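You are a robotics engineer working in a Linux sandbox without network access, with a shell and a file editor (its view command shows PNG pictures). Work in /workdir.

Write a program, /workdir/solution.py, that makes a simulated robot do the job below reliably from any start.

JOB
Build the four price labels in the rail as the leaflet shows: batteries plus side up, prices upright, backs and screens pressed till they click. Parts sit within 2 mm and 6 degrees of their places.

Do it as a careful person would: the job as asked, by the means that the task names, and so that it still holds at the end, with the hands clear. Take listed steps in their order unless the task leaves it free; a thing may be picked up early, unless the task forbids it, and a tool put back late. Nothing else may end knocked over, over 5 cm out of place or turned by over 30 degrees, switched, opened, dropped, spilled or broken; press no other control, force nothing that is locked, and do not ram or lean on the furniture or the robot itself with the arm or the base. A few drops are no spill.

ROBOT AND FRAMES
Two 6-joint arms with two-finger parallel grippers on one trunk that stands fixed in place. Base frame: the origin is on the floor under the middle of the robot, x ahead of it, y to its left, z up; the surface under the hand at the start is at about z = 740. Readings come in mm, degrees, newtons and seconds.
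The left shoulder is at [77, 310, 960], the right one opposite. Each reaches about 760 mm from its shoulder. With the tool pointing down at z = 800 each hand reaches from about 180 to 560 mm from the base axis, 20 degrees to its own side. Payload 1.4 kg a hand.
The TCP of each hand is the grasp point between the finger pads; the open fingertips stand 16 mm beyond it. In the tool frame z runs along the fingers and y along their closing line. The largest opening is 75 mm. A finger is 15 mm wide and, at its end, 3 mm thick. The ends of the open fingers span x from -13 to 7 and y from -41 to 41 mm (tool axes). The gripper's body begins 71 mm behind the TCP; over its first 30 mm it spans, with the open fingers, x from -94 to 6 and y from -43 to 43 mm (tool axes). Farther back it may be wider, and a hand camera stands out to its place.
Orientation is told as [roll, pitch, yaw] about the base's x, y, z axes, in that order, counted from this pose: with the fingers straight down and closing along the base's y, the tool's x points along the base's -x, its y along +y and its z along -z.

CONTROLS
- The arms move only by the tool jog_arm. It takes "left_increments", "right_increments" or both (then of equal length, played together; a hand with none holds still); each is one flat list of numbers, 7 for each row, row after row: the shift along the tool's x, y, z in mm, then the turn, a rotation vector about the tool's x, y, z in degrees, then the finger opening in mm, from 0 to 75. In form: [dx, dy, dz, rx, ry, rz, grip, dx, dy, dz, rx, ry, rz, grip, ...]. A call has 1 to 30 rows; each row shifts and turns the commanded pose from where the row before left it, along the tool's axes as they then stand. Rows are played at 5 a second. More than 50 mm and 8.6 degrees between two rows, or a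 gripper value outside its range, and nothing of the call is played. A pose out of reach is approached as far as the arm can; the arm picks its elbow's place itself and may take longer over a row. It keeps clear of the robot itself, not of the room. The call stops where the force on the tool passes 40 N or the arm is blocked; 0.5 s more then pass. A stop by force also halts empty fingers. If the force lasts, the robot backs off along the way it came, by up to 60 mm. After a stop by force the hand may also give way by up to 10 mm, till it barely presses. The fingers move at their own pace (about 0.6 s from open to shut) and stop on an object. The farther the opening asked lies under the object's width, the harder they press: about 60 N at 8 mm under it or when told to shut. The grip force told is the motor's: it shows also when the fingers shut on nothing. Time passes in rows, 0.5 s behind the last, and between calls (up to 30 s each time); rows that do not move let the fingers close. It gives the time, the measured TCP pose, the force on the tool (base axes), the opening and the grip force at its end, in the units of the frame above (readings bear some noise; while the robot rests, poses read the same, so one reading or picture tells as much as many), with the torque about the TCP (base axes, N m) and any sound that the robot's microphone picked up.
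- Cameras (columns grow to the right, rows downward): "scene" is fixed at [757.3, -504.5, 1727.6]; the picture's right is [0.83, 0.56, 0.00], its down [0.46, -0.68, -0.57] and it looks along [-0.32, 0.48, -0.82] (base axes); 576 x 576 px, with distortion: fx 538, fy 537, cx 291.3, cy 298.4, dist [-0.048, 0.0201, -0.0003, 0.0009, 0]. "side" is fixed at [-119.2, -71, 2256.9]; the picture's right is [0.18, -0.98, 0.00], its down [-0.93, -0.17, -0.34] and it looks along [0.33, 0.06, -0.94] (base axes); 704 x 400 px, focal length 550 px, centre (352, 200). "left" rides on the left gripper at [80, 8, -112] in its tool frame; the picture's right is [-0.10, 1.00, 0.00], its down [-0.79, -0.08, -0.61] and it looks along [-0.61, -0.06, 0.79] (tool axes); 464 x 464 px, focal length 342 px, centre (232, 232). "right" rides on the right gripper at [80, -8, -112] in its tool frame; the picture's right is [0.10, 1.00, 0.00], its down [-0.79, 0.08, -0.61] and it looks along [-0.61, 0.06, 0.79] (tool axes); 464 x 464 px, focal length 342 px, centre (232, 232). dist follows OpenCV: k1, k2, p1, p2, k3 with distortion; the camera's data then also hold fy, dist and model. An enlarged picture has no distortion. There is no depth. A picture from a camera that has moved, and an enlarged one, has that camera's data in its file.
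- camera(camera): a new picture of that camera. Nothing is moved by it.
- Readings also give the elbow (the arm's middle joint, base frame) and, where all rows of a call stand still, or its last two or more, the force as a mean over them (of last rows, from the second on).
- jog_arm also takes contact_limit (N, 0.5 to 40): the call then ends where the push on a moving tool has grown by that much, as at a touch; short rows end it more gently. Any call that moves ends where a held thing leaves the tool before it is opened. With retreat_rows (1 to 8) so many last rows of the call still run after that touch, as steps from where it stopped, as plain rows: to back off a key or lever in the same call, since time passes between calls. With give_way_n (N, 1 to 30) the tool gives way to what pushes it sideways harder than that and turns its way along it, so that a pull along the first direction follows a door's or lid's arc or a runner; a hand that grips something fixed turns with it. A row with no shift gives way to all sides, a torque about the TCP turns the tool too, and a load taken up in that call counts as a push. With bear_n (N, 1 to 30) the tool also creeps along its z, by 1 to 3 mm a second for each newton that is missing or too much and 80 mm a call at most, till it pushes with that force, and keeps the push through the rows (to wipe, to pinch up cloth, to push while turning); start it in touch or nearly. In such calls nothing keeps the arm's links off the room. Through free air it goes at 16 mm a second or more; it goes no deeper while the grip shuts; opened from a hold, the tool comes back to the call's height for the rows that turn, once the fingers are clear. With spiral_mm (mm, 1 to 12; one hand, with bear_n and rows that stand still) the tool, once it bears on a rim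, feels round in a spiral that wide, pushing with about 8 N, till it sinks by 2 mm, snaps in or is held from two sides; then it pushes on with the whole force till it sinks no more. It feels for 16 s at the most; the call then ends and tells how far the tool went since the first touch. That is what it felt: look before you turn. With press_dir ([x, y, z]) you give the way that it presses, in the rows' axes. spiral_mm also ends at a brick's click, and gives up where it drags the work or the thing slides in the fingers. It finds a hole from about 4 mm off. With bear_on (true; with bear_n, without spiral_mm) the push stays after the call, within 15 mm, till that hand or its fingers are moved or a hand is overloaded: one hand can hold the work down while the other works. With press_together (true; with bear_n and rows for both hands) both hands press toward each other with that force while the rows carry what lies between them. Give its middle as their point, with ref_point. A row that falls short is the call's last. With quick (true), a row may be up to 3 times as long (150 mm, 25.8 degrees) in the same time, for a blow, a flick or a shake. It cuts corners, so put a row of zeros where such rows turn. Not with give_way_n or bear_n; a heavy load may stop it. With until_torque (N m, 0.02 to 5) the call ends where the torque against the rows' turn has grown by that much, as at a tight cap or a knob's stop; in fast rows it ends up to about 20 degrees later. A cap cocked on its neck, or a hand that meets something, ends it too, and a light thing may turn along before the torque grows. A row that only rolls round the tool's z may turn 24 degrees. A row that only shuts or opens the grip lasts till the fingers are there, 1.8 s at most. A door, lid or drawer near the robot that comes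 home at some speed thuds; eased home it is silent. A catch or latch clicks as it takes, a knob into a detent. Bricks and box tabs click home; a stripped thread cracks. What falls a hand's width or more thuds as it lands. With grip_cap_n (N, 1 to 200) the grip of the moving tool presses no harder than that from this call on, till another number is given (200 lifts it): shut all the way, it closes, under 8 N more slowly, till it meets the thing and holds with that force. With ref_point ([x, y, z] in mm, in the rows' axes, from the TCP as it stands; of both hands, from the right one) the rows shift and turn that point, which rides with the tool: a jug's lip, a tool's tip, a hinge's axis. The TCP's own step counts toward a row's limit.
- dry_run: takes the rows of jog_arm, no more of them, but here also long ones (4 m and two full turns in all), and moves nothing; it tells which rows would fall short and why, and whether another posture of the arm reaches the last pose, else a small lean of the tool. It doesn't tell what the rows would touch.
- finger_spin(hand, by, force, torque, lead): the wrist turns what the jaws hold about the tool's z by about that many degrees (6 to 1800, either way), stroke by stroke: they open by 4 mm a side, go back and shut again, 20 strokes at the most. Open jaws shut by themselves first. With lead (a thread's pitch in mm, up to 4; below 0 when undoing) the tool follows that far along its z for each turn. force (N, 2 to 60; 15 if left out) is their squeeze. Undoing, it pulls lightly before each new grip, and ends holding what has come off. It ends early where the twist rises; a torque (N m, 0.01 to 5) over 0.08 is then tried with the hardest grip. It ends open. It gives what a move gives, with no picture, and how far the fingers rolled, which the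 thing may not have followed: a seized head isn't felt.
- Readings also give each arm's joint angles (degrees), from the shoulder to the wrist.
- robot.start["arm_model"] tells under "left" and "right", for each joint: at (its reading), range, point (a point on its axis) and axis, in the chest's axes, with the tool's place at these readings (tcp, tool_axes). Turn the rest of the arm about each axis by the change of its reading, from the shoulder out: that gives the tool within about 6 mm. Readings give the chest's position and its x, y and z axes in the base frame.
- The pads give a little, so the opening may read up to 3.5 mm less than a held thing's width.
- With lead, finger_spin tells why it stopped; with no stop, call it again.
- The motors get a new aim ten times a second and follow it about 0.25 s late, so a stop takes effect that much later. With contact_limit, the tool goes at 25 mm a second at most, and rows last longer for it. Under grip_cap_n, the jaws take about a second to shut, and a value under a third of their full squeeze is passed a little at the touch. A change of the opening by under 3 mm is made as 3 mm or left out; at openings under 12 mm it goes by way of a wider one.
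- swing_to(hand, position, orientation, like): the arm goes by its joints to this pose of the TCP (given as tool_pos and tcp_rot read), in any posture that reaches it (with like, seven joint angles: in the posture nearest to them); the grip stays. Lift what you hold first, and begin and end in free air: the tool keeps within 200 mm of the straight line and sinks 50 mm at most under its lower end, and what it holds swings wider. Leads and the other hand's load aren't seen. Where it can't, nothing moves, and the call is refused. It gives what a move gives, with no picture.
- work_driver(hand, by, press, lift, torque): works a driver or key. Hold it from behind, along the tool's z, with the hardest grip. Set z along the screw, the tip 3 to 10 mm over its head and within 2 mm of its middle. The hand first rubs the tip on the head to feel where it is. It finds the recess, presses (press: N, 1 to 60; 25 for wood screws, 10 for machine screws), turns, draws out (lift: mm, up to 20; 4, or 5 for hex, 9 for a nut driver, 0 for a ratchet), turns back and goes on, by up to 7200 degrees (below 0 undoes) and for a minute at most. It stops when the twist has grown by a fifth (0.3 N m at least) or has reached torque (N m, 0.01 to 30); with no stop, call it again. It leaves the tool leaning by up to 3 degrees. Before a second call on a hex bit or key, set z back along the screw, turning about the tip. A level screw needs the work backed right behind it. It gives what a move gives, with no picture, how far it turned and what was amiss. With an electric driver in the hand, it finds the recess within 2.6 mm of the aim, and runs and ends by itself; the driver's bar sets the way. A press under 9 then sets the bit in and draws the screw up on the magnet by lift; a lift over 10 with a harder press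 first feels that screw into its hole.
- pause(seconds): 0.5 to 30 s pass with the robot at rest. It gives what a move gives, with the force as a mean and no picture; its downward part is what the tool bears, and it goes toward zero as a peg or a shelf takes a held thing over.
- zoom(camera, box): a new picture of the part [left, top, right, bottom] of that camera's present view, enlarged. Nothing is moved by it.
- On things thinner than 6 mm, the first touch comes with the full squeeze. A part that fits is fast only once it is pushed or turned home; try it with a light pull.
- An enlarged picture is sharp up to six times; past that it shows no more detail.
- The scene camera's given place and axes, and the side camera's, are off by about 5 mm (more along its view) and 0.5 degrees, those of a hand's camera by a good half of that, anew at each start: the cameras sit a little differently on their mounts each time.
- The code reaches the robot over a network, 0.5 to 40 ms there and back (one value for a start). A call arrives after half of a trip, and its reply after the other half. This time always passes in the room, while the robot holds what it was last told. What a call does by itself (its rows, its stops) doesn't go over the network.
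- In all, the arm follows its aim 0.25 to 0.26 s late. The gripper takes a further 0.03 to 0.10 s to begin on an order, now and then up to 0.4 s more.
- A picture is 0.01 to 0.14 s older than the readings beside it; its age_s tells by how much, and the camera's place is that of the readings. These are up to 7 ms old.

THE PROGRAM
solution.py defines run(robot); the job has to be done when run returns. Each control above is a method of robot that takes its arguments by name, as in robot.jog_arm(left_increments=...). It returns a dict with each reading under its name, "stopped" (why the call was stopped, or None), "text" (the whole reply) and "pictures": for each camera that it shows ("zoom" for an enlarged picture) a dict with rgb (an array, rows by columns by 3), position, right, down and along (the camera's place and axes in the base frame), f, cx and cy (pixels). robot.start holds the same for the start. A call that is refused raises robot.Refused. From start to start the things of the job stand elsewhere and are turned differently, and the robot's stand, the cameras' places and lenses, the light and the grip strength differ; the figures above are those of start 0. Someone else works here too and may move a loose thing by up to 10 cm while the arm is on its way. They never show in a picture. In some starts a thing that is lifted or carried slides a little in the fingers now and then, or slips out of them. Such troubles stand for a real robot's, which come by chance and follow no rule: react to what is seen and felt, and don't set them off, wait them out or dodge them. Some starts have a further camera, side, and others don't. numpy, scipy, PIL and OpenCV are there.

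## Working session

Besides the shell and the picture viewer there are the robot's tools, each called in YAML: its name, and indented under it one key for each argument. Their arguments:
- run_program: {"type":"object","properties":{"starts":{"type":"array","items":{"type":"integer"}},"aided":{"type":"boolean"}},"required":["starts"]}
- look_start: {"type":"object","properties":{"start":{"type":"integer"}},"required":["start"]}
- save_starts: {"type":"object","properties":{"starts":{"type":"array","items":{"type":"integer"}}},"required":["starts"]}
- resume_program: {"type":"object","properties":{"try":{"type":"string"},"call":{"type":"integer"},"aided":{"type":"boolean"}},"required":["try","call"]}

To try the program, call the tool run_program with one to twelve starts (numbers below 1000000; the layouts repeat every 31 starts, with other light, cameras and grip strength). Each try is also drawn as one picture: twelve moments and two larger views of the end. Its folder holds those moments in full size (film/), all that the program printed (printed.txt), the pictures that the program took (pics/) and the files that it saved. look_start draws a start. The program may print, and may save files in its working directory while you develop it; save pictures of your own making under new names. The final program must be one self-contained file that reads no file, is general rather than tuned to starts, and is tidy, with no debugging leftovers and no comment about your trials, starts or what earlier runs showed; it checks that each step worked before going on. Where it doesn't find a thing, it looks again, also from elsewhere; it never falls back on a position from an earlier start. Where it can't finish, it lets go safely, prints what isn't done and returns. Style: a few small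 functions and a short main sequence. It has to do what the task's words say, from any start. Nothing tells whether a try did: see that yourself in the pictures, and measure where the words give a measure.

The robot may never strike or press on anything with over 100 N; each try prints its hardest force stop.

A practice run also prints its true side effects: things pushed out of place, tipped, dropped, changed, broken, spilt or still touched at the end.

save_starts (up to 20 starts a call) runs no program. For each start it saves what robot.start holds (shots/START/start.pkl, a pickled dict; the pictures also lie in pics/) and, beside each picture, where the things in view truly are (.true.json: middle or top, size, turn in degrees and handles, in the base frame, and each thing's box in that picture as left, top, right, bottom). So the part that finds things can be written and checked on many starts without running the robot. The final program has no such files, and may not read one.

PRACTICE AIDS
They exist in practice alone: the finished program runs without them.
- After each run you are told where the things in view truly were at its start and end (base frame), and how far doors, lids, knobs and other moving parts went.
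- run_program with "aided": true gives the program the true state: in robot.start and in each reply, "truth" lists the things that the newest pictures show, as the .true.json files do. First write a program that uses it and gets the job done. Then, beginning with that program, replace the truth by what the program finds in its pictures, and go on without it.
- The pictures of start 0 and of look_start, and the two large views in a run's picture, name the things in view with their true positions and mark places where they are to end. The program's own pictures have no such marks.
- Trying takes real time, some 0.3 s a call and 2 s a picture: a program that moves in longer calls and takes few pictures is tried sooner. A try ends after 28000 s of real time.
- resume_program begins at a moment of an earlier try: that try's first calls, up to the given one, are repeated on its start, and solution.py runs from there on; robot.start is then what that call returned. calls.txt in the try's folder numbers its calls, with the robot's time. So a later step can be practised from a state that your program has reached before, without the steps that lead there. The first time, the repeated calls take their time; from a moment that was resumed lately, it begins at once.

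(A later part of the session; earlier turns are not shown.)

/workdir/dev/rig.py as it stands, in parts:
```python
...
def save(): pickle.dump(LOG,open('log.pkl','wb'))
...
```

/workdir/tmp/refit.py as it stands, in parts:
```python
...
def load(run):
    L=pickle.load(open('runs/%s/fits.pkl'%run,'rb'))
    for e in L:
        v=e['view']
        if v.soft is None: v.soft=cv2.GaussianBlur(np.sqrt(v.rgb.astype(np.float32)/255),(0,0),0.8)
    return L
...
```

```bash
cd /workdir; md5sum solution.py runs/089_start25*/solution.py | awk '{print $1}' | sort | uniq -c; grep -H . runs/085_start*/printed.txt runs/089_start*/printed.txt | cut -c1-170; grep -nE "open\(|truth|pickle|import (os|sys)" solution.py; python3 - <<'E'
import json,glob,os
import numpy as np
from PIL import Image, ImageDraw
rows=[]
for s in (252,253):
    d=f'runs/089_start{s}'
    calls=[l.split() for l in open(d+'/calls.txt') if l[0].isdigit()]
    shots=[i for i,c in enumerate(calls) if c[-1] in('zoom','camera')]
    pics=[p for p in sorted(glob.glob(d+'/pics/*.png')) if not os.path.basename(p).startswith('000')]
    P=[np.array(json.load(open(p[:-4]+'.json'))['position']) for p in pics]
    pick=[pics[k] for k in range(2,len(shots)) if shots[k]-shots[k-1]-1>=5 and shots[k-1]-shots[k-2]-1>=5 and np.linalg.norm(P[k]-P[k-1])<50]
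    pick=[p for p in pick if int(os.path.basename(p)[:3])>140]
    print(s,[os.path.basename(p) for p in pick]); rows.append(pick[:6])
W=280
im=Image.new('RGB',(W*max(map(len,rows)),W*len(rows)))
for r,row in enumerate(rows):
    for i,n in enumerate(row):
        p=Image.open(n).convert('RGB').resize((W,W)); ImageDraw.Draw(p).text((5,5),n[9:18]+os.path.basename(n),fill=(255,0,255)); im.paste(p,(W*i,W*r))
im.save('tmp/mbat.png')
E
```

```text
     11 17ebc6a2a8a8552a04b6a35500a90121
runs/085_start241/printed.txt:Mishap: the right arm stopped in row 5 (right hand): the arm was blocked; the commanded pose is now the measured one.
runs/085_start241/printed.txt:Mishap: the right arm stopped in row 5 (right hand): the arm was blocked; the commanded pose is now the measured one.
runs/085_start243/printed.txt:Mishap: the green label's screen is not where it was expected.
runs/085_start245/printed.txt:Mishap: the left arm stopped in row 2 (left hand): the force on the tool passed its limit at 40 N (the readings are from after the stop); th
runs/085_start246/printed.txt:Mishap: the white label's back is not where it was expected.
runs/089_start256/printed.txt:Mishap: the left arm can't reach so far.
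252 ['172_zoom.png', '200_zoom.png', '235_zoom.png', '267_zoom.png']
253 ['204_zoom.png', '235_zoom.png', '262_zoom.png', '289_zoom.png']
```

View /workdir/tmp/mbat.png

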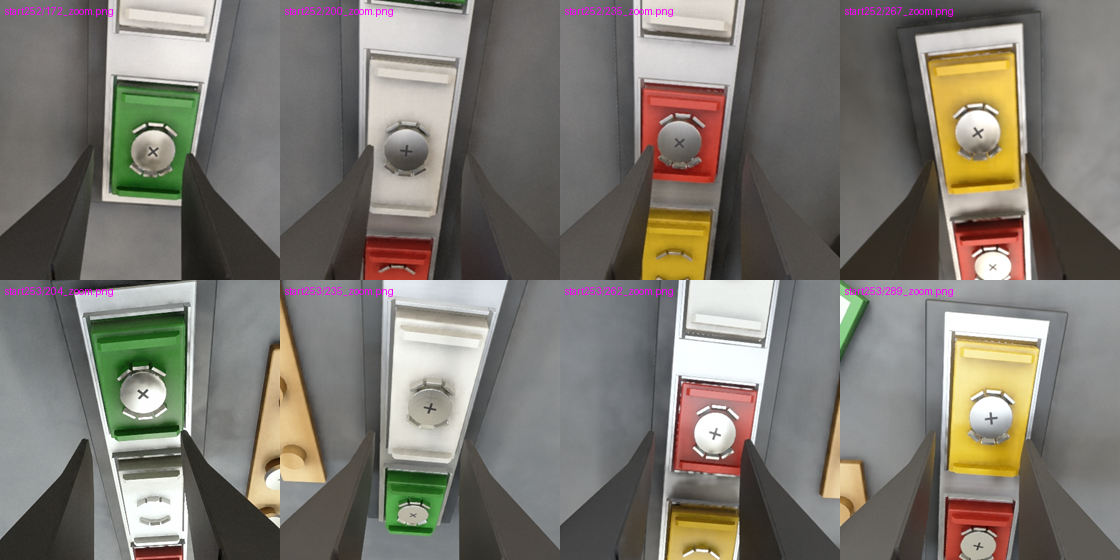

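View /workdir/runs/089_start256/film.png

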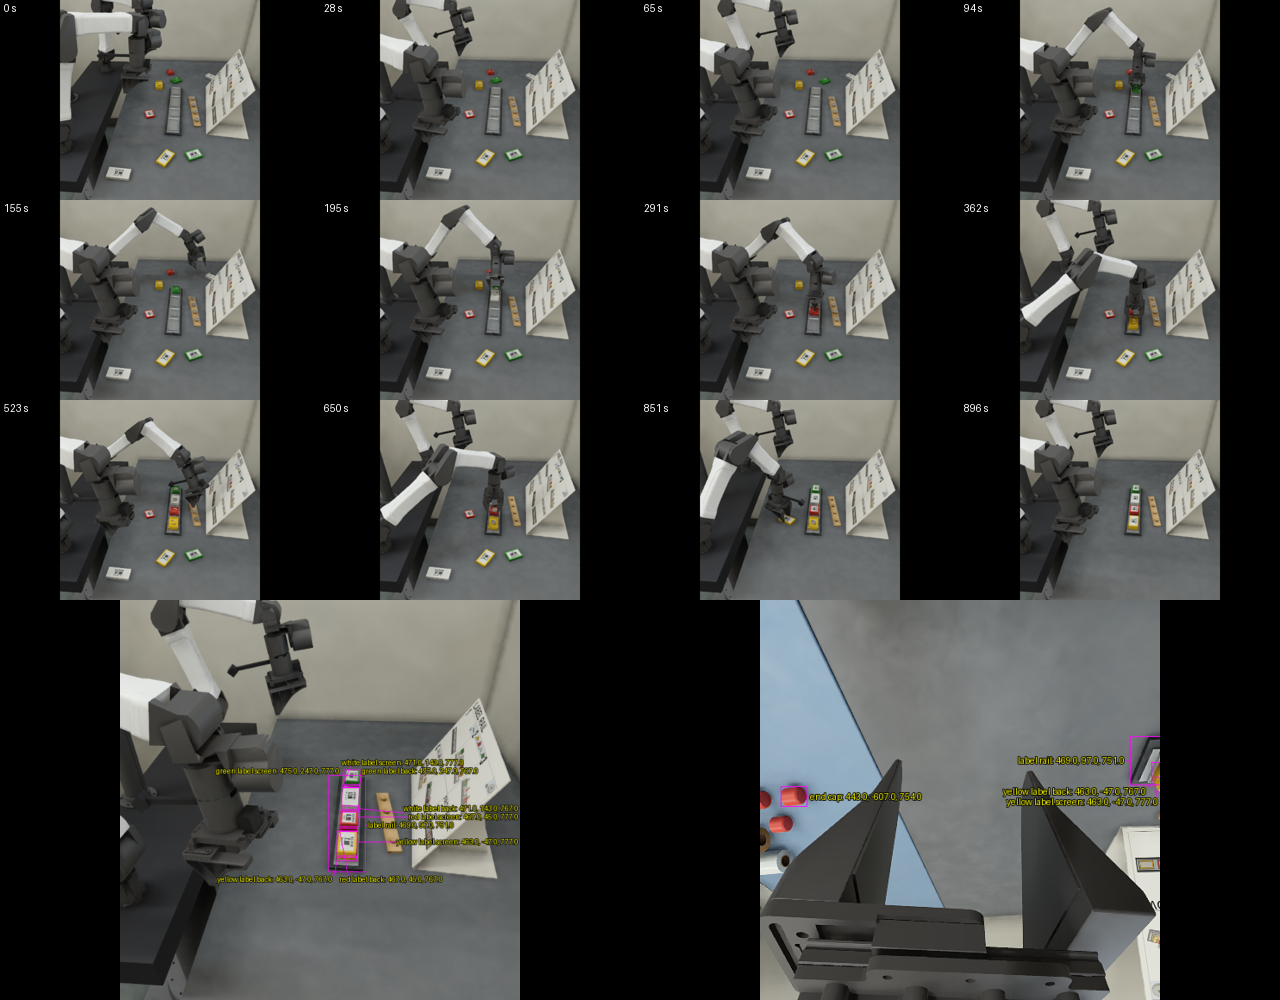

